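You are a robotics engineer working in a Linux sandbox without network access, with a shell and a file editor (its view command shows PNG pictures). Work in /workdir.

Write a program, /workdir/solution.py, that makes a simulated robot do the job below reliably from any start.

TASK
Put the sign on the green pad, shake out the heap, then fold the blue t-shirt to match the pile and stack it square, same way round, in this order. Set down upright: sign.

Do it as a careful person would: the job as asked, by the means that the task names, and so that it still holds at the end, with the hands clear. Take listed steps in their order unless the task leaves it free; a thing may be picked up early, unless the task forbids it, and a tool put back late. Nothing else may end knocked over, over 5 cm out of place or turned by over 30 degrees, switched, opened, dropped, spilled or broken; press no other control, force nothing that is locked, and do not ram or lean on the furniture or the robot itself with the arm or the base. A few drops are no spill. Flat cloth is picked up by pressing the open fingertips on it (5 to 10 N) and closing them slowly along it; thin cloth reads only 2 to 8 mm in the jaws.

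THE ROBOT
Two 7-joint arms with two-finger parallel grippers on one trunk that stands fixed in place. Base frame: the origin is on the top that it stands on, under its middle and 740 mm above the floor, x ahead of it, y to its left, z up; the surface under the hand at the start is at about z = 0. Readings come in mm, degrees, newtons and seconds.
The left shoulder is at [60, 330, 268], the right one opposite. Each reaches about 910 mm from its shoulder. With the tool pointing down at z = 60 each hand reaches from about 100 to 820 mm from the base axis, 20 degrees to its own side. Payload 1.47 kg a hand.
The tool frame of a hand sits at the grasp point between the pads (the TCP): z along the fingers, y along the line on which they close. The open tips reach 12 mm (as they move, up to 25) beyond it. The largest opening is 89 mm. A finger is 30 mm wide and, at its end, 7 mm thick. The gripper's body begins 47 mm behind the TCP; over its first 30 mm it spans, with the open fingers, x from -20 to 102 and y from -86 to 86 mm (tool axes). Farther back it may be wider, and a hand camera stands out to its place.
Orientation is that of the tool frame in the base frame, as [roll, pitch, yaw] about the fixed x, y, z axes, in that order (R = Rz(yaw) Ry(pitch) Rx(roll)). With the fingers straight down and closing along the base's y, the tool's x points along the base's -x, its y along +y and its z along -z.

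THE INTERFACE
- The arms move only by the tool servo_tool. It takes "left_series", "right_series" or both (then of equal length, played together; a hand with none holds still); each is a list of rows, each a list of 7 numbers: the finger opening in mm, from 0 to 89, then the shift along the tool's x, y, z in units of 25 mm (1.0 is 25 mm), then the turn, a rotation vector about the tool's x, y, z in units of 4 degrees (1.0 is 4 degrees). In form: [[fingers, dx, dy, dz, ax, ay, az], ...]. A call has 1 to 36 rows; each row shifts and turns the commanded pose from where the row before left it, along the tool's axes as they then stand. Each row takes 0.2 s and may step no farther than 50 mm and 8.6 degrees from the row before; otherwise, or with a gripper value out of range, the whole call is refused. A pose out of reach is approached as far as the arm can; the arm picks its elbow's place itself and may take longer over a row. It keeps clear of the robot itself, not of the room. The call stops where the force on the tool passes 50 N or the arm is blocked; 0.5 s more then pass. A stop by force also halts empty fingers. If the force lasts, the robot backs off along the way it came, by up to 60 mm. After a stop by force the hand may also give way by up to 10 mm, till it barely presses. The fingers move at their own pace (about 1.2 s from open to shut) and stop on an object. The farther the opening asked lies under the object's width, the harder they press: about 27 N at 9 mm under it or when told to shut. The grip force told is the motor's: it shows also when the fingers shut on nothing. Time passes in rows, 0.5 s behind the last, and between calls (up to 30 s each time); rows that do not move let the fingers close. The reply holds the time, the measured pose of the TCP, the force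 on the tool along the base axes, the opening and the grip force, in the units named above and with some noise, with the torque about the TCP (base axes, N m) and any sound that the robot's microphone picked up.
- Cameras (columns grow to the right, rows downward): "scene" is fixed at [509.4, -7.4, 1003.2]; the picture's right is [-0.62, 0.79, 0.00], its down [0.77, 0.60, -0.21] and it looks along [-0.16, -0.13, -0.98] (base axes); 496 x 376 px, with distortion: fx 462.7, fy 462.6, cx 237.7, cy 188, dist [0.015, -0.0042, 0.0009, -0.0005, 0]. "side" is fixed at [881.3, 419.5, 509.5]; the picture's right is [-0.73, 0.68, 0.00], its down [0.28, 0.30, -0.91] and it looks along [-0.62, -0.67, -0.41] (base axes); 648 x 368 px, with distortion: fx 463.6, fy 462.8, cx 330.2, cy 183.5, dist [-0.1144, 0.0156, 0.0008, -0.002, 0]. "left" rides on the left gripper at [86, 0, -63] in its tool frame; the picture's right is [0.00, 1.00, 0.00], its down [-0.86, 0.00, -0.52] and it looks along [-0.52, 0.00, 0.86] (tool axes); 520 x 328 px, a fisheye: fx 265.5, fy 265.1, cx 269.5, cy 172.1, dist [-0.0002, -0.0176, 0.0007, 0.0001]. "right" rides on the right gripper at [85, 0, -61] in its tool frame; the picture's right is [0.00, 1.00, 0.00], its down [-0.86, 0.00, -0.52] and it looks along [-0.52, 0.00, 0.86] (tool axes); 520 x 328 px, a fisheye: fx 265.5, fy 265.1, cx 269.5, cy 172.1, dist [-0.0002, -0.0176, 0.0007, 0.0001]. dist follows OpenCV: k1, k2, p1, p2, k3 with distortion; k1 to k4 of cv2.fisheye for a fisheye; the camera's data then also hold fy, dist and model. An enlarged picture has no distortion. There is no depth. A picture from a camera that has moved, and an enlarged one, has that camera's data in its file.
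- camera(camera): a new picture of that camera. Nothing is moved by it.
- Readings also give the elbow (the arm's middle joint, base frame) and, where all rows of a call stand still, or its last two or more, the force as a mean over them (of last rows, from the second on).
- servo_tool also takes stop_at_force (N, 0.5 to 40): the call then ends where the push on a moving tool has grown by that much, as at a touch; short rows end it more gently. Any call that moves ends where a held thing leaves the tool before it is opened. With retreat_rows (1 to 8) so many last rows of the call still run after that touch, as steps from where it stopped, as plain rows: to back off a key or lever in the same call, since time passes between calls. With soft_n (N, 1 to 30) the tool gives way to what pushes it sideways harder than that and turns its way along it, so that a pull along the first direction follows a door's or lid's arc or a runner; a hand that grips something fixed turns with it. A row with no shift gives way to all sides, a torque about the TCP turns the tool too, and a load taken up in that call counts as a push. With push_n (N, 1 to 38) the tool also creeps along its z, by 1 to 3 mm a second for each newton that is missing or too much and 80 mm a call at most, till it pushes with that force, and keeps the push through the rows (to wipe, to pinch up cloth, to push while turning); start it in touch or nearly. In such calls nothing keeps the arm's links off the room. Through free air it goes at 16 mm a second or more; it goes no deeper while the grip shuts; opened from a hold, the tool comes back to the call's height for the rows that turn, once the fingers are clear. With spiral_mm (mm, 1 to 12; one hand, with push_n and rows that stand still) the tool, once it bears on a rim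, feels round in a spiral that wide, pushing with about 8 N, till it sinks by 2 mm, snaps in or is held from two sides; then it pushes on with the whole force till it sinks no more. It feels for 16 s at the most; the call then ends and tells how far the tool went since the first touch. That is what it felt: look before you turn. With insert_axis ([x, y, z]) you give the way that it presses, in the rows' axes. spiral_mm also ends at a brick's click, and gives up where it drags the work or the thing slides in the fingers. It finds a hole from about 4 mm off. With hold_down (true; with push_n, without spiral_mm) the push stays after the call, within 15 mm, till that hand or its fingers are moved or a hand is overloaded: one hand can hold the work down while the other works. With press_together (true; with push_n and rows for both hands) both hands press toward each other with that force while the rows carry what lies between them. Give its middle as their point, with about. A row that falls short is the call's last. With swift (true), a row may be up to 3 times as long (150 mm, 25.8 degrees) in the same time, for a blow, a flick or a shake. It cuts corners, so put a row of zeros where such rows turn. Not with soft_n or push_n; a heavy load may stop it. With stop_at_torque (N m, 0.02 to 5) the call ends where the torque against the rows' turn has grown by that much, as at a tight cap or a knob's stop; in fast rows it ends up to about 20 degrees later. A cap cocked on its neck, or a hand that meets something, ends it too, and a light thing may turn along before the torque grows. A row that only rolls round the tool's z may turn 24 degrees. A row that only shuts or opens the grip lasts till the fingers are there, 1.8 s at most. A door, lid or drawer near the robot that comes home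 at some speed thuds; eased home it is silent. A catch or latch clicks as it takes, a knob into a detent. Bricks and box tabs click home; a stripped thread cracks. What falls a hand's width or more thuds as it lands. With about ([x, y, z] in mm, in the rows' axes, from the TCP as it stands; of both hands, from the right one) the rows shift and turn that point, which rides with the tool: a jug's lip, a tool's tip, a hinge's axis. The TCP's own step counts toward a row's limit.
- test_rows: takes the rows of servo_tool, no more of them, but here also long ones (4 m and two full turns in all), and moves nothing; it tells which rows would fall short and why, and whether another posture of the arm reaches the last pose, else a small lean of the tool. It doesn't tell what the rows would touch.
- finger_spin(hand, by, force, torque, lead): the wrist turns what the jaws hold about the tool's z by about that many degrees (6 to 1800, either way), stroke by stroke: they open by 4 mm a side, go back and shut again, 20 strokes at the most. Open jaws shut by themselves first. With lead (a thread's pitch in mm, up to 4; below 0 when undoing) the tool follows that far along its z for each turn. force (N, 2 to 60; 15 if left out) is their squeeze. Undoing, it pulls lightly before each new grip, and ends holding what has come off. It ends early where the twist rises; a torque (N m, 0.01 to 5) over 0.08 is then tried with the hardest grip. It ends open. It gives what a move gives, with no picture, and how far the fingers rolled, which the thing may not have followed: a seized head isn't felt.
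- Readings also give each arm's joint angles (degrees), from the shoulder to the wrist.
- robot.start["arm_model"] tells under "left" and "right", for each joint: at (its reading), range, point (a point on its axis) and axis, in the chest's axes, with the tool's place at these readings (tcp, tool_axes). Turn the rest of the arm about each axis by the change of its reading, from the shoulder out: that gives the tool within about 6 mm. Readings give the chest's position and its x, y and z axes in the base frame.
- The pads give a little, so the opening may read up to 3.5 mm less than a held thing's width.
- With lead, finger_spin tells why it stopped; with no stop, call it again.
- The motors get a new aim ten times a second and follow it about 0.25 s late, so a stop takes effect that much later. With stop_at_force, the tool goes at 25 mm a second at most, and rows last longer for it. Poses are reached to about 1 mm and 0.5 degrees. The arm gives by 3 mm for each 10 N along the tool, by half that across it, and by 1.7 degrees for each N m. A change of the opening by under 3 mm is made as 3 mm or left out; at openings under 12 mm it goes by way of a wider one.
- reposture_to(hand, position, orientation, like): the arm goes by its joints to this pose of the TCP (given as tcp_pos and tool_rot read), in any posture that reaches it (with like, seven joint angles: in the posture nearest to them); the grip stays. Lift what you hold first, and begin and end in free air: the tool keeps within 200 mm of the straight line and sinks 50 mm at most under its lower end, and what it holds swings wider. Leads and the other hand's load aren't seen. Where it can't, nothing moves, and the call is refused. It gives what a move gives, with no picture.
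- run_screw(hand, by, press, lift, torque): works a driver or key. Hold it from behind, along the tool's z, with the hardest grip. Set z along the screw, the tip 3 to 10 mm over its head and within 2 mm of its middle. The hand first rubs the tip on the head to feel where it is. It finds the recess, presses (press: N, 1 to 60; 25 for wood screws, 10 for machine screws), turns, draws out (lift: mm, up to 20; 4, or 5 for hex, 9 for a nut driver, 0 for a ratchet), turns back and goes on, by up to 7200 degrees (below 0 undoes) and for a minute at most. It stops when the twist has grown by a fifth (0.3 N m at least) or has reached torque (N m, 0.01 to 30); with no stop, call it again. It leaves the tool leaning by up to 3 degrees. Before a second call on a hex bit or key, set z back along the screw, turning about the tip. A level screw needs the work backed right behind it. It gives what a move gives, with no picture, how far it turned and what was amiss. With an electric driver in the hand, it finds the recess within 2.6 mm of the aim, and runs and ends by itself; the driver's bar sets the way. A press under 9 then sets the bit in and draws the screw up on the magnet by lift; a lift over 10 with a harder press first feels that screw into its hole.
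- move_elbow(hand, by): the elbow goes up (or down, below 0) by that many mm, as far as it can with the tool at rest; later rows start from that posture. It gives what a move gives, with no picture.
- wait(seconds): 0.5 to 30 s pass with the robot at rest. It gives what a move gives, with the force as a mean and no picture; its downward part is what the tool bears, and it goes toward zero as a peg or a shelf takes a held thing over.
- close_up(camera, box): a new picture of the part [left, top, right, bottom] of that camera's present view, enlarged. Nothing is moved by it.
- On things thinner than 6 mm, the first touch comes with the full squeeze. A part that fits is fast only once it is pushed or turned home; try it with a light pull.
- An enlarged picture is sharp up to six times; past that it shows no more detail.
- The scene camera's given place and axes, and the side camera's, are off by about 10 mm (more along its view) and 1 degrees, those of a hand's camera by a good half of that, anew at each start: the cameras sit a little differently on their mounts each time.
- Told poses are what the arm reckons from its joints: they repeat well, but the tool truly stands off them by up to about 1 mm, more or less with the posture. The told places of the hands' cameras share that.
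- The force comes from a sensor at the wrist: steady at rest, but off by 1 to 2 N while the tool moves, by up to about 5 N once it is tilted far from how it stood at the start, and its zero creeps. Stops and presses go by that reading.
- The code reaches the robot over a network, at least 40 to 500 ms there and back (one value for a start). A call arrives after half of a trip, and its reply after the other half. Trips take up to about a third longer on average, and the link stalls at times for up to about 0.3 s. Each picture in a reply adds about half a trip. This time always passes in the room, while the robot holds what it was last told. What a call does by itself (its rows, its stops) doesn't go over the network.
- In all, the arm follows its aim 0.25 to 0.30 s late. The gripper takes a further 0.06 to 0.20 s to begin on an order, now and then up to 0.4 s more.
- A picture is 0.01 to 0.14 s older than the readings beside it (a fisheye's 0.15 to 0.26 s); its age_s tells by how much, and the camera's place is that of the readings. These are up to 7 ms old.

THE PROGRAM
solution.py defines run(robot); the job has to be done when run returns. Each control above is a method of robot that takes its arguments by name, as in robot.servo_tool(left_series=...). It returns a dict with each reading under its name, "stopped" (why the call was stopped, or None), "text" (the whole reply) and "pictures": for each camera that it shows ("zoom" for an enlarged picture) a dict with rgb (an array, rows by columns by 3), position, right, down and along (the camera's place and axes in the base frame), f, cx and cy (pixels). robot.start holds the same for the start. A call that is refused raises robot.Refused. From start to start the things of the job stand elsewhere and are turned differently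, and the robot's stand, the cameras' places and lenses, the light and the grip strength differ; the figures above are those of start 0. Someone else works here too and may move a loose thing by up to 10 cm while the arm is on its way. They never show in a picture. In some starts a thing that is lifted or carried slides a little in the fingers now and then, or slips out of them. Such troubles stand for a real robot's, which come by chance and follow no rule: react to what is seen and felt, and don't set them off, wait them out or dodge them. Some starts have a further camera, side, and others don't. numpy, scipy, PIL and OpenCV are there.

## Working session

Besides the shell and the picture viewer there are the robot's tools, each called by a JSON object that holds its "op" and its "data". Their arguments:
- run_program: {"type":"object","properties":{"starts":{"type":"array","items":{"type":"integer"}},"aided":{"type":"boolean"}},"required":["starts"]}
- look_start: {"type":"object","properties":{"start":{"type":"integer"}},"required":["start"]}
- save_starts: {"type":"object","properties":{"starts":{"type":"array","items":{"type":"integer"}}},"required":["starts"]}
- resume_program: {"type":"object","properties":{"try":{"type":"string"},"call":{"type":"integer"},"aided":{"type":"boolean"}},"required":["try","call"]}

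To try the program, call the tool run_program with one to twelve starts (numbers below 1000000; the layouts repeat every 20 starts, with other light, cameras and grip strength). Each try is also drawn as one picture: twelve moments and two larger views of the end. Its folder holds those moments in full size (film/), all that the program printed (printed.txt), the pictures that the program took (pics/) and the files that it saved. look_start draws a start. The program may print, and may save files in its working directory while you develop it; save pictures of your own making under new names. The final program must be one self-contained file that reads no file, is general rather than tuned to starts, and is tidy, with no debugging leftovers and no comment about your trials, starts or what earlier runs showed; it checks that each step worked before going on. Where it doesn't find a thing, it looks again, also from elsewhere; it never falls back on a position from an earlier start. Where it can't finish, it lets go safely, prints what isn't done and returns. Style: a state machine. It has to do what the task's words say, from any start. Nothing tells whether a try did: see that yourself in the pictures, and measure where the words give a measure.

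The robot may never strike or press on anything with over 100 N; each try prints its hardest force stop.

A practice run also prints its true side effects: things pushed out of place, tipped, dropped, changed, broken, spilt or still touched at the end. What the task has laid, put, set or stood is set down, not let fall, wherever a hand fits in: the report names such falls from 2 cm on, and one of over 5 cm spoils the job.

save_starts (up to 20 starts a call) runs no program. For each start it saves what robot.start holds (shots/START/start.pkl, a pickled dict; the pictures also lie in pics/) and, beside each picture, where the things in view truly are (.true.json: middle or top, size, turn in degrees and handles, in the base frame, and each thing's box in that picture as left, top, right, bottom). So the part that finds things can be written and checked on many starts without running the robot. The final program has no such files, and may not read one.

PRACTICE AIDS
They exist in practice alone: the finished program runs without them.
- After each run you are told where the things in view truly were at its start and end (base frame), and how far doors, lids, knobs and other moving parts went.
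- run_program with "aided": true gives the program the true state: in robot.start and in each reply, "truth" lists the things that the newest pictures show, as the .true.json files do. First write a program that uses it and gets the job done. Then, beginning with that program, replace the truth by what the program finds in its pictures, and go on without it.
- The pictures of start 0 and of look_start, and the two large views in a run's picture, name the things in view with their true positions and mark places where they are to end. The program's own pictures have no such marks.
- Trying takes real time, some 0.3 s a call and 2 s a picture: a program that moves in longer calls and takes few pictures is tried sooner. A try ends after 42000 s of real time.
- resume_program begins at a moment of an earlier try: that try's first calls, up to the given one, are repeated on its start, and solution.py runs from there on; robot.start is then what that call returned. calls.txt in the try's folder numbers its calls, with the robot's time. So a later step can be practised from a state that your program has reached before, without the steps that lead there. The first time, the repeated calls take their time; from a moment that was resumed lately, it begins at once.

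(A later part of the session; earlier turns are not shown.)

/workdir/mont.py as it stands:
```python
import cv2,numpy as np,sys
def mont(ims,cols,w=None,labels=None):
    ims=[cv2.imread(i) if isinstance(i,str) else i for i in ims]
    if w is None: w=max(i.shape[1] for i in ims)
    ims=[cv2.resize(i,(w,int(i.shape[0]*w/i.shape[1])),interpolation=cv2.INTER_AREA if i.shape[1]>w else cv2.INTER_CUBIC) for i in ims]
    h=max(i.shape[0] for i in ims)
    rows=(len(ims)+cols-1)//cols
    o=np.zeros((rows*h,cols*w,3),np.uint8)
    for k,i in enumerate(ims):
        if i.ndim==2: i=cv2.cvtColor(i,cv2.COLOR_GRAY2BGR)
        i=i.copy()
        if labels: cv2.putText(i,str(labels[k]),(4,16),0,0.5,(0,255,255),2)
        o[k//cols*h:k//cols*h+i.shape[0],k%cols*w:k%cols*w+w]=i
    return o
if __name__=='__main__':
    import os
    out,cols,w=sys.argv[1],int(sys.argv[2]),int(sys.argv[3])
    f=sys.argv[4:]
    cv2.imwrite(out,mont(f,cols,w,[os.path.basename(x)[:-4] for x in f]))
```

```bash
cd /workdir; cat src/see.py
```

```text
# The top view: a grid over the table.
CELL = 2.0
ORIGIN = vec(-20, -760)
GRID = ORIGIN + CELL * np.moveaxis(np.indices((410, 690)), 0, -1)

# The things. The flat t-shirt's frame has x across it, toward the wearer's left when it lies face up,
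# and y from the hem toward the collar, where it is zero.
SIGN_SIZE = vec(80, 26, 40)
PAD_SIZE, PAD_TOP = vec(130, 56), 6.0
LENGTH = 672.0
HALF_OUTLINE = vec([0, -17], [45, -12], [74, 1], [92, -14], [143, -35], [200, -59], [363, -168], [293, -288],
                   [240, -281], [235, -LENGTH])
SHOULDER_LINE, SLEEVE_END, HEM_CORNER = HALF_OUTLINE[2:7], HALF_OUTLINE[6], HALF_OUTLINE[-1]
SPOT = vec(0, -236)
OUTLINE = np.vstack([HALF_OUTLINE[::-1], HALF_OUTLINE[1:] * [-1, 1]])
PRINT_AREA = vec([-75, -150], [75, -150], [75, -325], [-75, -325])


def cell(xy):
    return (np.asarray(xy, float)[..., :2] - ORIGIN) / CELL


def sample(layer, xy):
    return ndimage.map_coordinates(layer.astype(np.float32), cell(np.atleast_2d(xy)).T, order=1)


def region(polygon):
    mask = np.zeros(GRID.shape[:2], np.uint8)
    return cv2.fillPoly(mask, [np.rint(cell(polygon)[:, ::-1]).astype(np.int32)], 1) > 0


def morph(mask, operation, radius):
    size = 2 * round(radius / CELL) + 1
    return cv2.morphologyEx(mask.astype(np.uint8), operation,
                            cv2.getStructuringElement(cv2.MORPH_ELLIPSE, (size, size))) > 0


def area(mask):
    return mask.sum() * CELL ** 2


def blobs(mask, least):
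    """The connected parts of a mask, their holes filled, the largest first."""
    labels, count = ndimage.label(ndimage.binary_fill_holes(mask))
    sizes = np.bincount(labels.ravel())[1:] * CELL ** 2
    return [labels == k + 1 for k in np.argsort(-sizes) if sizes[k] >= least]


class Box:
    """A rectangle on the table; its heading is that of its long side."""

    def __init__(self, centre, size, direction):
        self.centre, self.size, self.heading = np.asarray(centre, float), np.asarray(size, float), direction

    @classmethod
    def around(cls, mask):
        centre, size, direction = cv2.minAreaRect(GRID[mask].astype(np.float32))
        return cls(centre, sorted(size)[::-1], wrap(direction + 90 * (size[1] > size[0]), 180))

    def place(self, local):
        return self.centre + turned(local, self.heading)

    def local(self, xy):
        return turned(np.asarray(xy)[..., :2] - self.centre, -self.heading)

    def region(self, margin=0.0):
        return region(self.place(vec([1, 1], [-1, 1], [-1, -1], [1, -1]) * (self.size / 2 + margin)))


def tones(rgb):
    """Blueness, greenness and brightness, as logarithms."""
    r, g, b = np.moveaxis(np.log(np.maximum(rgb, 0) + 4), -1, 0)
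    return np.stack([b - r, g - r, (r + g + b) / 3], -1)


def resample(camera, points):
    pixels = camera.project(points).astype(np.float32)
    rgb = cv2.GaussianBlur(camera.rgb.astype(np.float32), (0, 0), 0.6)
    inside = ((pixels > 1) & (pixels < vec(*rgb.shape[1::-1]) - 2)).all(-1)
    return cv2.remap(rgb, pixels[..., 0], pixels[..., 1], cv2.INTER_CUBIC), inside


def level(xy, z):
    return np.concatenate([xy, np.full(xy.shape[:-1] + (1,), z)], -1)


def table_tone(camera, known=None):
    """The tones of the bare table in a picture; all colours are judged against them."""
    rgb, inside = resample(camera, level(GRID[70:330:2, ::2], 0.0))
    t = tones(rgb)[inside]
    if known is None:
        return np.median(t[t[:, 0] < np.percentile(t[:, 0], 50)], 0)
    t = t[(np.abs(t[:, :2] - known[:2]) < [0.22, 0.1]).all(1)]
    return np.median(t, 0) if len(t) > 300 else known


class TopView:
    """What some pictures show of one level plane, sorted by colour."""

    def __init__(self, cameras, z):
        points = level(GRID, z)
        best, tone = np.zeros(GRID.shape[:2]), np.zeros(points.shape)
        for camera in cameras:
            rgb, inside = resample(camera, points)
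            t = tones(rgb) - camera.table
            fingers = morph(morph((t[..., 2] < -1.15) & (t[..., 0] < 0.7), cv2.MORPH_OPEN, 8), cv2.MORPH_DILATE, 8)
            worth = inside * np.where(fingers, 1e-3, 1.0) * (camera.pos[2] - z) ** 2 / \
                np.linalg.norm(points - camera.pos, axis=-1) ** 3
            tone[worth > best] = t[worth > best]
            best = np.maximum(best, worth)
        blue, green, bright = np.moveaxis(tone, -1, 0)
        self.tone = tone  # dev
        self.bare = (best > 0) & (np.abs(blue) < 0.3) & (np.abs(green) < 0.16) & (bright > -1.2)
        core = morph((blue > 0.8) & (blue - green > 0.46), cv2.MORPH_OPEN, 4)
        self.blue = morph(core, cv2.MORPH_DILATE, 4) & (blue > 0.55)
        self.red = (green < -0.38) & (green < blue / 2 - 0.25)
        self.green = morph((green > 0.26) & (green > blue / 2 + 0.02) & (bright > -1.2), cv2.MORPH_OPEN, 6)
        self.orange = (blue < -0.4) & (green > blue / 2)
        self.pale = (best > 0) & (blue < 0.8) & (bright > -0.45)


def edge_points(mask, step=8.0):
    """Evenly spaced points of a mask's outline, with their outward normals."""
    contours, _ = cv2.findContours(mask.astype(np.uint8), cv2.RETR_EXTERNAL, cv2.CHAIN_APPROX_NONE)
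    line = ORIGIN + CELL * max(contours, key=len)[:, 0, ::-1]
    points, normals = along_outline(ndimage.gaussian_filter1d(line, 1.5, axis=0, mode="wrap"), step)
    return points + normals * CELL / 2, normals


def along_outline(polygon, step):
    line = np.vstack([polygon, polygon[:1]])
    run = np.append(0, np.cumsum(np.linalg.norm(np.diff(line, axis=0), axis=1)))
    at = np.arange(0, run[-1], step)
    points, ahead, behind = (np.stack([np.interp((at + d) % run[-1], run, line[:, i]) for i in (0, 1)], -1)
                             for d in (0, 6, -6))
    sense = np.sign(np.sum(line[:-1, 0] * line[1:, 1] - line[1:, 0] * line[:-1, 1]))
    normals = turned(ahead - behind, -90) * sense
    return points, normals / np.maximum(np.linalg.norm(normals, axis=1, keepdims=True), 1e-9)


MODEL, MODEL_NORMALS = along_outline(OUTLINE, 8.0)


class Cloth:
    """The t-shirt's footprint, and the part of its outline that borders on the bare table."""

    def __init__(self, view, mask):
        self.mask = mask
        inner = morph(mask, cv2.MORPH_ERODE, 10)
        self.ink = view.pale & inner
        self.spot = next((GRID[spot].mean(0) for spot in blobs(view.orange & inner, 400)), None)
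        self.outline, normals = edge_points(mask)
        self.free = sample(view.bare, self.outline + 8 * normals) > 0.5
        self.outward = normals
        self.points, self.normals = self.outline[self.free], normals[self.free]

    def edge(self, start, direction, within=60.0):
        """Where a line from inside the cloth leaves it, looking that far to either side of start."""
        line = start + np.arange(-within, within, 1.0)[:, None] * direction
        inside = sample(self.mask, line) > 0.5
        leaves = np.flatnonzero(inside[:-1] & ~inside[1:])
        return line[min(leaves, key=lambda k: abs(k - within))] if len(leaves) else None

    def grab(self, tip):
        """A place just inside a point of the outline, and the way from there into the cloth."""
        inward = unit(GRID[self.mask & (np.linalg.norm(GRID - tip, axis=-1) < 55)].mean(0) - tip)
        return tip + 22 * inward, inward

    def corner(self, near, outward):
        """The grab at the corner that points a given way near a place."""
        return self.grab(max(self.outline, key=lambda p: p @ outward - 3 * max(gap(p, near) - 60, 0)))

    def tips(self):
        """Grabs at the points that stick out of the footprint, the most marked first."""
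        depth = ndimage.distance_transform_edt(self.mask) * CELL
        core = GRID[depth >= min(70.0, 0.7 * depth.max())]
        out, nearest = spatial.cKDTree(core).query(self.outline)
        peaks = np.flatnonzero(out == ndimage.maximum_filter1d(out, 15, mode="wrap"))
        return [self.grab(self.outline[k]) for k in sorted(peaks, key=lambda k: -out[k])]


class Lie:
    """The flat t-shirt's outline, or a part of it, laid where it best meets the visible edges of the cloth."""

    def __init__(self, cloth, origin, turn, part=1.0, spot_weight=3.0):
        self.cloth, self.origin, self.turn = cloth, np.array(origin, float), float(turn)
        tree = spatial.cKDTree(np.hstack([cloth.points, 25 * cloth.normals]))
        for tolerance in (26, 20, 15, 12, 12):
            points, normals = self.place(MODEL), turned(MODEL_NORMALS, self.turn)
            distance, k = tree.query(np.hstack([points, 25 * normals]))
            goals, weight = cloth.points[k], np.maximum(1 - (distance / tolerance) ** 2, 0) * part
            if cloth.spot is not None:
                points, goals = np.vstack([points] + [self.place(SPOT)] * 2), np.vstack([goals] + [cloth.spot] * 2)
                normals = np.vstack([normals, np.eye(2)])
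                weight = np.append(weight, [spot_weight * max(self.spot_match(), 0)] * 2)
            pivot = np.average(points, 0, weight + 1e-6)
            slope = np.column_stack([normals, np.sum(turned(points - pivot, 90) * normals, 1) / 200]) * weight[:, None]
            miss = np.sum((goals - points) * normals, 1) * weight
            move = np.linalg.solve(slope.T @ slope + 0.3 * np.eye(3), slope.T @ miss)
            self.origin = pivot + move[:2] + turned(self.origin - pivot, math.degrees(move[2] / 200))
            self.turn = wrap(self.turn + math.degrees(move[2] / 200))
        distance, _ = tree.query(np.hstack([self.place(MODEL), 25 * turned(MODEL_NORMALS, self.turn)]))
        self.met = distance < 18
        self.stray = area(cloth.mask & ~morph(region(self.place(OUTLINE)), cv2.MORPH_DILATE, 14))
        self.face_up = area(cloth.ink & region(self.place(PRINT_AREA))) > 500
        self.score = 8 * np.maximum(1 - (distance / 20) ** 2, 0).sum() - self.stray / 60 + 150 * self.spot_match()

    def place(self, local):
        return self.origin + turned(local, self.turn)

    def local(self, xy):
        return turned(np.asarray(xy)[..., :2] - self.origin, -self.turn)

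    def spot_match(self):
        return 0.0 if self.cloth.spot is None else max(1 - (gap(self.place(SPOT), self.cloth.spot) / 60) ** 2, -1)

    def shows(self, local, radius):
        """The share of the outline near a point of the flat t-shirt that is seen where it should be."""
        return self.met[np.linalg.norm(MODEL - local, axis=1) < radius].mean()

    def covered(self, half_width, top, bottom):
        """The share of a stripe down the t-shirt's middle in which there is cloth."""
        stripe = vec([-half_width, top], [half_width, top], [half_width, bottom], [-half_width, bottom])
        return self.cloth.mask[region(self.place(stripe))].mean()

    def at_shoulders(self):
        """The fit of the shoulders alone, since cloth shears."""
        return Lie(self.cloth, self.origin, self.turn, MODEL[:, 1] > -110, 0.5)

    @classmethod
    def find(cls, cloth, possible):
        """The best of the possible fits, if any is good."""
        if len(cloth.points) < 20:
            return None
        middle = cloth.points.mean(0)
        votes = np.zeros((90, 120, 120), np.float32)
        pivot = vec(0, -LENGTH / 2)
        for k in range(90):
            i, j = np.nonzero(turned(MODEL_NORMALS, 4 * k) @ cloth.normals.T > 0.96)
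            bins = np.rint((cloth.points[j] - turned(MODEL[i] - pivot, 4 * k) - middle) / 8 + 60).astype(int)
            bins = bins[((bins >= 0) & (bins < 120)).all(1)]
            np.add.at(votes[k], (bins[:, 0], bins[:, 1]), 1)
        votes = ndimage.gaussian_filter(votes, (0.5, 1, 1), mode="wrap")
        peaks = np.argwhere((votes == ndimage.maximum_filter(votes, (5, 7, 7), mode="wrap")) & (votes > 0))
        peaks = sorted(peaks, key=lambda p: -votes[tuple(p)])[:24]
        seeds = [(middle + (p[1:] - 60) * 8 - turned(pivot, 4 * p[0]), 4 * p[0]) for p in peaks]
        if cloth.spot is not None:
            seeds += [(cloth.spot - turned(SPOT, turn), turn) for turn in range(-12, 61, 6)]
        lies = [cls(cloth, *seed) for seed in seeds]
        say("   best score", max([round(l.score) for l in lies if possible(l)], default=None))  # dev
        return max((lie for lie in lies if lie.score > 600 and possible(lie)), key=lambda lie: lie.score, default=None)


class Packet(Box):
    """The rectangle of a partly or wholly folded t-shirt; its heading is toward the collar."""

    def __init__(self, cloth, direction):
        for _ in range(3):
            points, normals = turned(cloth.outline, -direction), turned(cloth.outward, -direction)
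            sides = [points[normals[:, 1] * side > 0.9] for side in (1, -1)]
            direction += math.degrees(np.mean([np.polyfit(*side.T, 1)[0] for side in sides if len(side) > 5] or 0))
        left, right = (np.median(side[:, 1]) for side in sides)
        top, bottom = points[:, 0].max(), np.median(points[normals[:, 0] < -0.9, 0])
        super().__init__(turned([top + bottom, left + right], direction) / 2, (top - bottom, left - right), direction)
        self.excess = (np.abs(self.local(cloth.outline)) - self.size / 2).max()
        self.spot = cloth.spot

    def measures(self, size, tolerance, excess):
        return (np.abs(self.size - size) < tolerance).all() and self.excess < excess

    def shows_print(self):
        """Whether the print lies in the middle and its full way below the collar."""
        return self.spot is not None and gap(self.spot, self.below_collar(-SPOT[1])) < 22

    def below_collar(self, distance, aside=0.0):
        return self.place((self.size[0] / 2 - distance, aside))


class Eyes:
    """The hands' cameras, and what is learnt about their mounts."""

    def __init__(self, arms):
        self.arms = arms
        self.fix = {h: np.zeros(6) for h in HANDS}
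        self.table = {h: None for h in HANDS}
        self.mount = {}
        for h in HANDS:
            camera, r = Camera(arms.robot.start["pictures"][h]), arms.axes(h)
            self.mount[h] = (r.T @ (camera.pos - arms.aim[h][:3]), camera.axes @ r)

    def camera(self, hand, picture):
        camera = Camera(picture, self.fix[hand])
        if self.table[hand] is None:
            self.table[hand] = table_tone(camera)
        camera.table = table_tone(camera, self.table[hand])
        return camera

    def look(self, hand):
        return self.camera(hand, self.arms.robot.camera(camera=hand)["pictures"][hand])

    def look_from(self, leg):
        self.arms.go({**leg, "step": 110}, {"rows": 2})
        return [self.look(h) for h in HANDS if h in leg]

    def over(self, hand, xy, z=520.0):
        """A pose from which the camera looks down on a place, clear of the fingers."""
        lean = np.clip((gap(xy, SHOULDER[hand]) - 170) / 8, 8, 24)
        beyond = (z + 105) * math.tan(math.radians(24 - lean)) - toward(lean) @ [86, -88]
        return reach(hand, np.asarray(xy[:2]) + toward(radial(hand, xy)) * beyond, z, lean=lean)

    def aimed(self, hand, place, twist, target, aside):
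        """The pose at a place that shows a target at a given offset from the picture's middle."""
        offset, axes = self.mount[hand]

        def miss(lean):
            r = tool_axes(pose(place, place[2], twist, lean))
            return axes @ r.T @ unit(target - place - r @ offset) - unit([*aside, 1])
        return pose(place, place[2], twist, optimize.least_squares(miss, toward(twist) * 30).x)

    def calibrate(self, shots, spot):
        """Finds how the cameras sit on their mounts from many views of one spot; returns the spot's place."""
        seen = [(h, camera.picture, camera.project(found)) for h, camera in shots
                for found in [orange_spot(camera, spot)] if found is not None]
        spread = np.tile(vec(0.5, 0.5, 0.5, 4, 4, 4), 2)

        def misses(x):
            fix = dict(zip(HANDS, x[3:].reshape(2, 6)))
            return np.concatenate([x[3:] / spread] + [(Camera(picture, fix[h]).project(x[:3]) - pixel) / 0.5
                                                      for h, picture, pixel in seen])
        if len(seen) < 6:
            return None
        x = optimize.least_squares(misses, np.append(spot, np.zeros(12)), loss="soft_l1", f_scale=3).x
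        self.fix = dict(zip(HANDS, x[3:].reshape(2, 6)))
        say("calib", len(seen), x.round(2).tolist(), np.abs(misses(x)[12:]).max() * .5, np.std(misses(x)[12:]) * .5)  # dev
        return x[:3]


def orange_spot(camera, near, within=60):
    """The middle of the print's orange spot, on the level of the point near which it is sought."""
    patch = near[:2] + np.moveaxis(np.indices((2 * within + 1,) * 2), 0, -1) - within
    rgb, inside = resample(camera, level(patch, near[2]))
    t = tones(rgb) - camera.table
    labels, count = ndimage.label(inside & (t[..., 0] < 0.1))
    warm = rgb[..., 0] - rgb[..., 2]
    for k in 1 + np.argsort(-np.bincount(labels.ravel())[1:]):
        spot = labels == k
        halo = ndimage.binary_dilation(spot, iterations=7)
        rim = ndimage.binary_dilation(halo, iterations=3) & ~halo
        if 150 < spot.sum() < 2000 and inside[rim].all() and (t[rim, 0] > 0.6).mean() > 0.85:
            weight = np.clip((warm[halo] - np.median(warm[rim])) / (warm[spot].max() - np.median(warm[rim])), 0.25, 0.75)
            return np.append(np.average(patch[halo], 0, weight - 0.25), near[2])
    return None
```

```bash
cd /workdir; cat t3.py t4.py t8.py; ls runs | tail -20
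```

```text
import sys,re
from tools import *
run=sys.argv[1]; starts=sys.argv[2:]
ims=[];lab=[]
for s in starts:
    fs=sorted(glob.glob(f'runs/{run}_start{s}/states/*_check_stack.pkl'))
    if not fs: continue
    k=int(os.path.basename(fs[0])[:3])
    i=[int(os.path.basename(f)[:3]) for f in sorted(glob.glob(f'runs/{run}_start{s}/raw/*_right.pkl'))]; i=[x for x in i if x>k][0]
    c,=cams(f'{run}_start{s}',i)
    ims.append(ortho(c,55,(120,660),(-640,-200),0.9,False)); lab.append(f'{s}:{i}')
cv2.imwrite('v/a.jpg',mont(ims,3,489,lab))
import sys
from tools import *
run=sys.argv[1]; which=sys.argv[2]; starts=sys.argv[3:]
ims=[];lab=[]
def stretch(im):
    g=im.astype(np.float32); return np.clip((g-8)*1.5,0,255).astype(np.uint8)
W={'fold':('fold_collar',[((350,230,200),190),((350,90,100),150),((350,60,40),130),((350,60,20),130)]),
   'stack':('stack',[None,((350,50,230),150),((545,-420,210),105),((400,-420,70),85),((380,-420,60),85),((380,-420,60),85)])}[which]
for s in starts:
    k=int(os.path.basename(sorted(glob.glob(f'runs/{run}_start{s}/states/???_{W[0]}.pkl'))[-1])[:3])
    fs=[f for f in sorted(glob.glob(f'runs/{run}_start{s}/raw/*_side.pkl')) if int(os.path.basename(f)[:3])>k]
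    for j,w in enumerate(W[1]):
        if not w: continue
        if j>=len(fs): ims.append(np.zeros((80,100,3),np.uint8)); lab.append(''); continue
        c=Camera(pickle.load(open(fs[j],'rb'))); ctr,half=w
        u,v=c.project(np.array(ctr,float)); M=np.float32([[1,0,half-u],[0,1,half*.9-v]])
        ims.append(stretch(cv2.warpAffine(np.ascontiguousarray(c.rgb[...,::-1]),M,(2*half,int(1.8*half))))); lab.append(f'{s}:{os.path.basename(fs[j])[:3]}')
cv2.imwrite('v/a.jpg',mont(ims,4 if which=='fold' else 5,380,lab))
import sys
from tools import *
run=sys.argv[1]; starts=sys.argv[2:]
ims=[];lab=[]
def stretch(im):
    g=im.astype(np.float32); return np.clip((g-10)*1.7,0,255).astype(np.uint8)
for s in starts:
  row=[]
  for state,X,Y in (('pull_strip',(170,540),(-270,470)),('fold_collar',(170,540),(-460,290)),('stack',(170,540),(-190,290))):
    fs=sorted(glob.glob(f'runs/{run}_start{s}/states/???_{state}.pkl'))
    if not fs: continue
    k=int(os.path.basename(fs[-1])[:3])
    i=[int(os.path.basename(f)[:3]) for f in sorted(glob.glob(f'runs/{run}_start{s}/raw/*_left.pkl'))]; i=[x for x in i if x>k][0]
    a,b=cams(f'{run}_start{s}',i,i+1); sc=1.05; mid=100
    A=ortho(a,10,X,Y,sc,False); B=ortho(b,10,X,Y,sc,False); n=int((Y[1]-mid)/sc); A[:,n:]=B[:,n:]
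    row.append(stretch(A))
  im=np.hstack(row); cv2.putText(im,s,(4,18),0,.7,(0,0,255),2); ims.append(im)
w=max(i.shape[1] for i in ims)
cv2.imwrite('v/a.jpg',np.vstack([np.pad(i,((0,4),(0,w-i.shape[1]),(0,0))) for i in ims]))
022_start12
022_start16
022_start4
022_start7
022_start8
023_start12
023_start2
023_start5
024_start1
024_start10
024_start12
024_start15
024_start2
024_start5
025_start0
025_start14
025_start18
025_start19
025_start3
025_start9
```

```bash
cd /workdir; for s in 0 3 9 14 18 19; do echo "--- $s"; grep -E "==|packet|stack |span|near|lie " runs/025_start$s/log.txt | cut -c1-200; done
```

```text
--- 0
== survey 1
== fetch_sign 1
== place_sign 1
== check_sign 1
== study 1
== take_tip 1
== draw_out 1
== take_end 1
== spread 1
span 683
== draw_out 2
== take_end 2
== spread 2
span 757
== take_shoulder 1
   #64 cloth area 162504 ink 9784 lie [388. 378.] turn 41.9 score 891 stray 0 up True neck 0.68 hem 0.00 seam 1.00 cov 0.620
== lay_flat 1
span 607
== study 2
   #73 cloth area 299836 ink 12676 lie [403. 472.] turn 0.8 score 1748 stray 4 up True neck 1.00 hem 1.00 seam 0.44 cov 1.000
== turn_over 1
== fold_side 1
   #82 cloth area 256388 ink 0 lie [323. 449.] turn -0.2 score 1219 stray 0 up False neck 1.00 hem 0.86 seam 0.06 cov 0.977
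near [[-134.0, -127.0, -125.0, -123.0, -123.0, -121.0, -120.0, -120.0, -122.0, -122.0, -126.0, -130.0, -133.0]]
== pull_strip 1
packet [338. 111.] [671. 263.] 88.7 12 spot None
== fold_collar 1
packet [342.   6.] [498. 265.] 90.3 8 spot None
== stack 1
--- 3
== survey 1
== fetch_sign 1
== place_sign 1
== check_sign 1
== study 1
== take_tip 1
== draw_out 1
== take_end 1
== spread 1
span 789
== take_shoulder 1
   #53 cloth area 155680 ink 6332 lie [417. 381.] turn 41.9 score 906 stray 1856 up True neck 1.00 hem 0.00 seam 1.00 cov 0.579
== lay_flat 1
span 593
== study 2
   #63 cloth area 284708 ink 11388 lie [394. 433.] turn 3.7 score 1058 stray 128 up True neck 1.00 hem 0.46 seam 0.56 cov 1.000
== turn_over 1
== fold_side 1
   #72 cloth area 262124 ink 0 lie [310. 447.] turn 5.2 score 983 stray 3352 up False neck 1.00 hem 0.96 seam 0.06 cov 0.991
near [[-127.0, -123.0, -125.0, -125.0, -127.0, -129.0, -133.0, -135.0, -140.0, -144.0, -150.0, -160.0, -172.0]]
== pull_strip 1
packet [344. 113.] [665. 264.] 89.6 17 spot None
== fold_collar 1
packet [342.   7.] [524. 266.] 90.0 4 spot None
== stack 1
packet [348. 109.] [348. 275.] -90.9 3 spot [-229.   -1.]
--- 9
== survey 1
== fetch_sign 1
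== place_sign 1
== check_sign 1
== study 1
== take_tip 1
== draw_out 1
== take_end 1
== spread 1
span 752
== take_shoulder 1
   #54 cloth area 165280 ink 8596 lie [402. 369.] turn 41.4 score 1089 stray 1344 up True neck 1.00 hem 0.00 seam 1.00 cov 0.615
== lay_flat 1
span 595
== study 2
   #64 cloth area 279032 ink 11276 lie [417. 456.] turn -3.3 score 1194 stray 164 up True neck 0.74 hem 0.92 seam 0.72 cov 1.000
== turn_over 1
== fold_side 1
   #73 cloth area 256748 ink 0 lie [326. 439.] turn -0.5 score 1198 stray 192 up False neck 1.00 hem 0.86 seam 0.11 cov 0.986
near [[-136.0, -132.0, -127.0, -127.0, -127.0, -124.0, -124.0, -123.0, -123.0, -123.0, -124.0, -128.0, -136.0]]
== pull_strip 1
packet [341. 103.] [673. 265.] 89.6 7 spot None
== fold_collar 1
packet [342.   1.] [504. 267.] 91.9 7 spot None
== stack 1
packet [353. 103.] [350. 268.] -88.6 4 spot [-228.   -1.]
 #116 stack real 8573 t=240.8  | l [336, -260, 146, 0, 0, -55] F[-0.2, -0.3, 0.0] w32.0 | r [331, -575, 144, 0, 1, 55] F[0.3, 0.5, 0.9] w31.7
== check_stack 1
 #117 check_stack real 8584 t=243.6  | l [331, 201, 401, -20, 1, 0] F[0.0, -0.1, -0.1] w32.0 | r [331, -575, 143, 0, 1, 55] F[0.3, 0.3, 1.0] w88.8
stack [0. 2.] [339. 272.] 0.1 6 spot [-206.   -7.] [12.  9.]
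--- 14
== survey 1
== fetch_sign 1
== place_sign 1
== check_sign 1
== study 1
== take_tip 1
== draw_out 1
== take_end 1
== spread 1
span 746
== take_shoulder 1
   #55 cloth area 160068 ink 8752 lie [388. 367.] turn 43.8 score 789 stray 532 up True neck 0.53 hem 0.00 seam 1.00 cov 0.621
== lay_flat 1
span 596
== study 2
   #64 cloth area 283476 ink 12544 lie [416. 454.] turn -1.7 score 1161 stray 0 up True neck 0.88 hem 1.00 seam 0.72 cov 1.000
== turn_over 1
== fold_side 1
   #73 cloth area 255576 ink 0 lie [323. 434.] turn -0.7 score 1182 stray 92 up False neck 1.00 hem 0.86 seam 0.06 cov 0.975
near [[-133.0, -128.0, -126.0, -123.0, -123.0, -122.0, -119.0, -119.0, -118.0, -121.0, -123.0, -127.0, -132.0]]
== pull_strip 1
packet [337.  97.] [672. 263.] 89.0 8 spot None
== fold_collar 1
packet [335.  -1.] [507. 263.] 91.9 5 spot None
== stack 1
packet [333.  98.] [359. 265.] -90.0 7 spot [-229.   -1.]
--- 18
== survey 1
== fetch_sign 1
== check_sign 1
== fetch_sign 2
== place_sign 1
== check_sign 2
== study 1
== take_tip 1
== draw_out 1
== take_end 1
== spread 1
span 752
== take_shoulder 1
   #64 cloth area 148404 ink 4176 lie [423. 340.] turn 43.9 score 882 stray 1432 up True neck 1.00 hem 0.00 seam 1.00 cov 0.569
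== lay_flat 1
span 555
== study 2
   #73 cloth area 224284 ink 12316 lie [394. 415.] turn 0.7 score 717 stray 0 up True neck 1.00 hem 0.00 seam 0.50 cov 0.877
== turn_over 1
== fold_side 1
   #82 cloth area 226848 ink 0 lie [316. 343.] turn 8.5 score 689 stray 636 up False neck 1.00 hem 0.00 seam 0.06 cov 0.915
near [[-128.0, -120.0, -114.0, -107.0, -99.0, -96.0, -99.0, -126.0, -150.0, -163.0, -180.0, -93.0]]
== study 3
   #85 cloth area 226732 ink 0 lie [317. 343.] turn 8.5 score 688 stray 508 up False neck 1.00 hem 0.00 seam 0.06 cov 0.919
== take_side 1
== lay_flat 2
span 578
== study 4
   #95 cloth area 272532 ink 12180 lie [365. 442.] turn 4.0 score 951 stray 476 up True neck 0.76 hem 0.74 seam 0.33 cov 1.000
== turn_over 2
== fold_side 2
   #103 cloth area 252376 ink 0 lie [308. 425.] turn 12.2 score 774 stray 0 up False neck 1.00 hem 0.00 seam 0.06 cov 0.983
near [[-131.0, -128.0, -124.0, -109.0, -114.0, -124.0, -136.0, -156.0, -176.0, -194.0, -216.0, -86.0]]
== study 5
   #106 cloth area 252560 ink 0 lie [308. 425.] turn 12.4 score 765 stray 0 up False neck 1.00 hem 0.00 seam 0.06 cov 0.984
== take_side 2
== lay_flat 3
span 608
== study 6
   #116 cloth area 272188 ink 12704 lie [406. 455.] turn 1.6 score 965 stray 76 up True neck 0.44 hem 0.94 seam 0.39 cov 0.999
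== take_tip 2
== draw_out 2
== take_end 2
--- 19
== survey 1
== fetch_sign 1
== place_sign 1
== check_sign 1
== study 1
== take_tip 1
== draw_out 1
== take_end 1
== spread 1
span 775
== take_shoulder 1
   #54 cloth area 168624 ink 9736 lie [395. 379.] turn 40.0 score 1056 stray 2132 up True neck 1.00 hem 0.00 seam 1.00 cov 0.605
== lay_flat 1
span 612
== study 2
   #63 cloth area 299936 ink 11804 lie [400. 454.] turn 1.2 score 1679 stray 0 up True neck 1.00 hem 1.00 seam 0.44 cov 1.000
== turn_over 1
== fold_side 1
   #73 cloth area 255456 ink 0 lie [317. 443.] turn 0.7 score 1191 stray 80 up False neck 1.00 hem 0.86 seam 0.00 cov 0.969
near [[-123.0, -119.0, -120.0, -118.0, -119.0, -122.0, -122.0, -123.0, -123.0, -126.0, -128.0, -131.0, -135.0]]
== pull_strip 1
packet [340. 102.] [675. 267.] 89.2 6 spot None
== fold_collar 1
packet [359.   1.] [512. 269.] 89.1 6 spot None
== stack 1
packet [367. 103.] [357. 273.] -90.5 6 spot [-222.    3.]
 #115 stack real 8721 t=260.8  | l [322, -260, 147, 0, -8, -44] F[-0.1, 0.0, -0.2] w35.9 | r [321, -584, 144, 0, -7, 45] F[-0.7, -0.8, -0.7] w31.4
== check_stack 1
```

```bash
cd /workdir; ls runs | tr '\n' ' '; echo; cat wall.txt load.txt | head -20; nproc; grep -l restore *.py; ls runs/025_start14; head -5 runs/025_start14/calls.txt; tail -22 runs/025_start14/calls.txt
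```

```text
002_start0 003_start0 003_start1 003_start12 003_start17 003_start2 003_start3 003_start4 003_start5 003_start6 003_start7 003_start8 003_start9 004_start1 005_start1 006_start0 006_start1 006_start2 006_start3 006_start4 006_start5 007_start0 007_start1 007_start10 007_start17 007_start2 007_start3 008_start0 008_start1 008_start10 008_start17 008_start2 008_start3 009_start0 009_start1 009_start2 009_start3 009_start4 009_start7 010_start0 010_start1 010_start10 010_start2 010_start3 010_start5 011_start0 011_start1 011_start2 011_start3 011_start4 011_start5 012_start0 012_start1 012_start11 012_start15 012_start2 012_start6 013_start0 014_start15 015_start0 015_start1 015_start2 015_start3 015_start4 015_start5 016_start11 016_start12 016_start16 016_start4 016_start7 016_start8 017_start11 017_start12 017_start16 017_start4 017_start7 017_start8 018_start11 018_start16 018_start4 019_start11 019_start12 019_start16 019_start4 019_start7 019_start8 020_start16 020_start4 020_start7 021_start4 021_start8 022_start11 022_start12 022_start16 022_start4 022_start7 022_start8 023_start12 023_start2 023_start5 024_start1 024_start10 024_start12 024_start15 024_start2 024_start5 025_start0 025_start14 025_start18 025_start19 025_start3 025_start9 
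1798614229
/workdir/runs/013_start0 begin 1798614335 t=2.7
/workdir/runs/013_start0 end 1798614361
/workdir/runs/014_start15 begin 1798614445 t=2.8
/workdir/runs/014_start15 end 1798614471
20:30:28
0.06 0.01 0.00 2/129 1243
20:30:43
0.04 0.01 0.00 1/125 1254
20:30:58
0.03 0.01 0.00 1/125 1257
20:31:13
0.02 0.01 0.00 1/125 1260
20:31:28
0.02 0.01 0.00 2/125 1263
20:31:43
0.01 0.01 0.00 1/125 1267
20:31:58
0.01 0.01 0.00 1/125 1270
20:32:13
2
solution.py
calls.txt
film
film.png
log.txt
pics
printed.txt
raw
rec.pkl
seen
solution.py
states
1 2.8 s servo_tool
2 3.1 s camera
3 3.6 s camera
4 6.3 s servo_tool
5 6.7 s camera
89 231.3 s servo_tool
90 236.4 s servo_tool
91 236.8 s camera
92 237.3 s camera
93 238.1 s camera
94 241.5 s servo_tool
95 241.8 s camera
96 243.8 s servo_tool
97 244.2 s camera
98 248.8 s servo_tool
99 251.4 s servo_tool
100 251.8 s camera
101 252.2 s camera
102 255.1 s reposture_to
103 255.7 s camera
104 257.9 s servo_tool
105 258.3 s camera
106 261.8 s servo_tool
107 267.1 s servo_tool
108 270.0 s servo_tool
109 270.3 s camera
110 275.6 s servo_tool
```

```bash
cd /workdir; grep -E "^ #" runs/025_start14/log.txt | awk '{print $1,$2,$4,$5}' | tr '\n' ';' | cut -c1-6000; echo; cat runs/025_start14/printed.txt | tail -20
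```

```text
#1 look_from 8 t=2.8;#4 look_from 23 t=6.3;#7 look_from 34 t=9.6;#10 look_from 44 t=12.7;#13 look_from 55 t=15.7;#16 look_from 67 t=19.1;#19 look_from 81 t=22.8;#22 look_from 92 t=26.1;#24 look_at_sign 100 t=29.1;#26 fetch_sign 108 t=31.5;#27 fetch_sign 114 t=34.1;#28 fetch_sign 119 t=36.5;#29 place_sign 131 t=40.0;#30 place_sign 141 t=43.1;#31 leave_sign 148 t=45.7;#32 look_at_sign 152 t=47.4;#34 look_from 161 t=50.6;#36 look_from 171 t=53.5;#40 hang_by 190 t=59.4;#41 pinch 213 t=62.5;#42 pinch 852 t=70.2;#43 carry 1261 t=76.5;#44 carry 1517 t=81.5;#45 look_from 1624 t=83.8;#47 pinch 1781 t=87.0;#48 pinch 2171 t=94.3;#49 carry 2486 t=101.1;#50 carry 2595 t=103.8;#51 carry 2883 t=111.4;#52 let_go 2982 t=113.9;#53 look_from 3052 t=116.4;#56 pinch 3239 t=121.5;#57 pinch 3517 t=128.8;#58 carry 3599 t=131.4;#59 carry 3672 t=134.1;#60 carry 3929 t=141.4;#61 let_go 4024 t=144.4;#62 look_from 4039 t=146.7;#65 pinch 4067 t=151.8;#66 pinch 4181 t=155.3;#67 carry 4525 t=164.1;#68 carry 4574 t=165.3;#69 let_go 4655 t=167.8;#70 look_from 4662 t=170.1;#74 pinch 4706 t=176.9;#75 pinch 5004 t=184.3;#76 carry 5148 t=188.2;#77 let_go 5261 t=191.5;#78 look_from 5269 t=193.8;#81 pinch 5322 t=198.9;#82 pinch 5598 t=206.1;#83 carry 5718 t=209.0;#84 let_go 5823 t=212.9;#85 look_from 5834 t=215.9;#88 pinch 5898 t=222.4;#89 pinch 6284 t=231.3;#90 carry 6492 t=236.4;#94 carry 6697 t=241.5;#96 carry 6976 t=243.8;#98 let_go 7401 t=248.8;#99 look_from 7415 t=251.4;#104 look_from 7450 t=257.9;#106 pinch 7492 t=261.8;#107 pinch 8004 t=267.1;#108 carry 8315 t=270.0;#110 carry 8749 t=275.6;

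timeout
```

```bash
cd /workdir; python3 t4.py 025 stack 3 9 14 19 && cp v/a.jpg v/b.jpg; python3 t3.py 024 1 2 5 10 12 15; cat tools.py
```

```text
import pickle,glob,os,sys,cv2,json,time,numpy as np
exec(open('/workdir/src/base.py').read()); exec(open('/workdir/src/see.py').read())
from mont import mont
def cam(f,fix=np.zeros(6)):
    c=Camera(pickle.load(open(f,'rb')),fix); c.table=table_tone(c,table_tone(c)); return c
def ortho(c,z=0,x=(-200,800),y=(-700,800),s=1.5,grid=True):
    xs=np.arange(x[1],x[0],-s); ys=np.arange(y[1],y[0],-s)
    X,Y=np.meshgrid(xs,ys,indexing='ij')
    uv=c.project(np.stack([X,Y,np.full_like(X,z)],-1)).astype(np.float32)
    im=cv2.remap(np.ascontiguousarray(c.rgb[...,::-1]),uv[...,0],uv[...,1],cv2.INTER_CUBIC)
    if grid:
        for gx in range(int(np.ceil(x[0]/100))*100,x[1],100):
            for gy in range(int(np.ceil(y[0]/100))*100,y[1],100):
                p=(int((y[1]-gy)/s),int((x[1]-gx)/s)); cv2.circle(im,p,2,(0,255,255) if gx and gy else (0,0,255),-1)
    return im
def sheet(run,pat,out='v/a.jpg',cols=3,w=600):
    fs=[f for f in sorted(glob.glob(f'/workdir/runs/{run}/raw/*.pkl')) if any(p in os.path.basename(f) for p in pat) and '000_' not in f]
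    cv2.imwrite(out,mont([np.ascontiguousarray(pickle.load(open(f,'rb'))['rgb'][...,::-1]) for f in fs],cols,w,[os.path.basename(f)[:-4] for f in fs]))
def draw(view,cloth=None,lie=None,pts=(),crop=(60,760,-620,560),s=1.0):
    u,w,br=np.moveaxis(view.tone+vec(-.6,-.19,5.0),-1,0); r=br-(u+w)/3
    im=np.clip(np.exp(np.stack([r+u,r+w,r],-1))-4,0,255).astype(np.uint8)
    im=np.ascontiguousarray(cv2.resize(im,None,fx=s,fy=s,interpolation=cv2.INTER_CUBIC))
    P=lambda p:tuple(np.rint((cell(p)[::-1]+.5)*s-.5).astype(int).tolist())
    if cloth is not None:
        for p,f in zip(cloth.outline,cloth.free): cv2.circle(im,P(p),1 if s>1.4 else 0,(255,255,255) if f else (255,0,255),-1)
    if lie is not None:
        for p,m in zip(lie.place(MODEL),lie.met): cv2.circle(im,P(p),1,(0,255,0) if m else (0,0,255),-1)
    for k,p in enumerate(pts): cv2.circle(im,P(p),4,(0,255,255) if k==0 else (255,255,0),1)
    a=P((crop[0],crop[2])); b=P((crop[1],crop[3]))
    return np.ascontiguousarray(im[a[1]:b[1],a[0]:b[0]][::-1,::-1])
def fixes(run):
    return pickle.load(open(sorted(glob.glob(f'/workdir/runs/{run}/states/*'))[-1],'rb'))
def cams(run,*idx):
    s=fixes(run); out=[]
    for i in idx:
        f=glob.glob(f'/workdir/runs/{run}/raw/{i:03d}_*.pkl')[0]; h=f[:-4].split('_')[-1]
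        c=Camera(pickle.load(open(f,'rb')),s['fix'].get(h,np.zeros(6))); c.table=table_tone(c,s['table'].get(h)); out.append(c)
    return out
def cloth_of(run,*idx,z=4):
    s=fixes(run)['job']; cs=cams(run,*idx); view=TopView(cs,z); on=GRID[...,0]<s['far_edge']; view.bare&=on
    m=blobs(view.blue&on&~Box(*s['pile'][1:]).region(25),5000)[0]
    return cs,view,Cloth(view,m)
```

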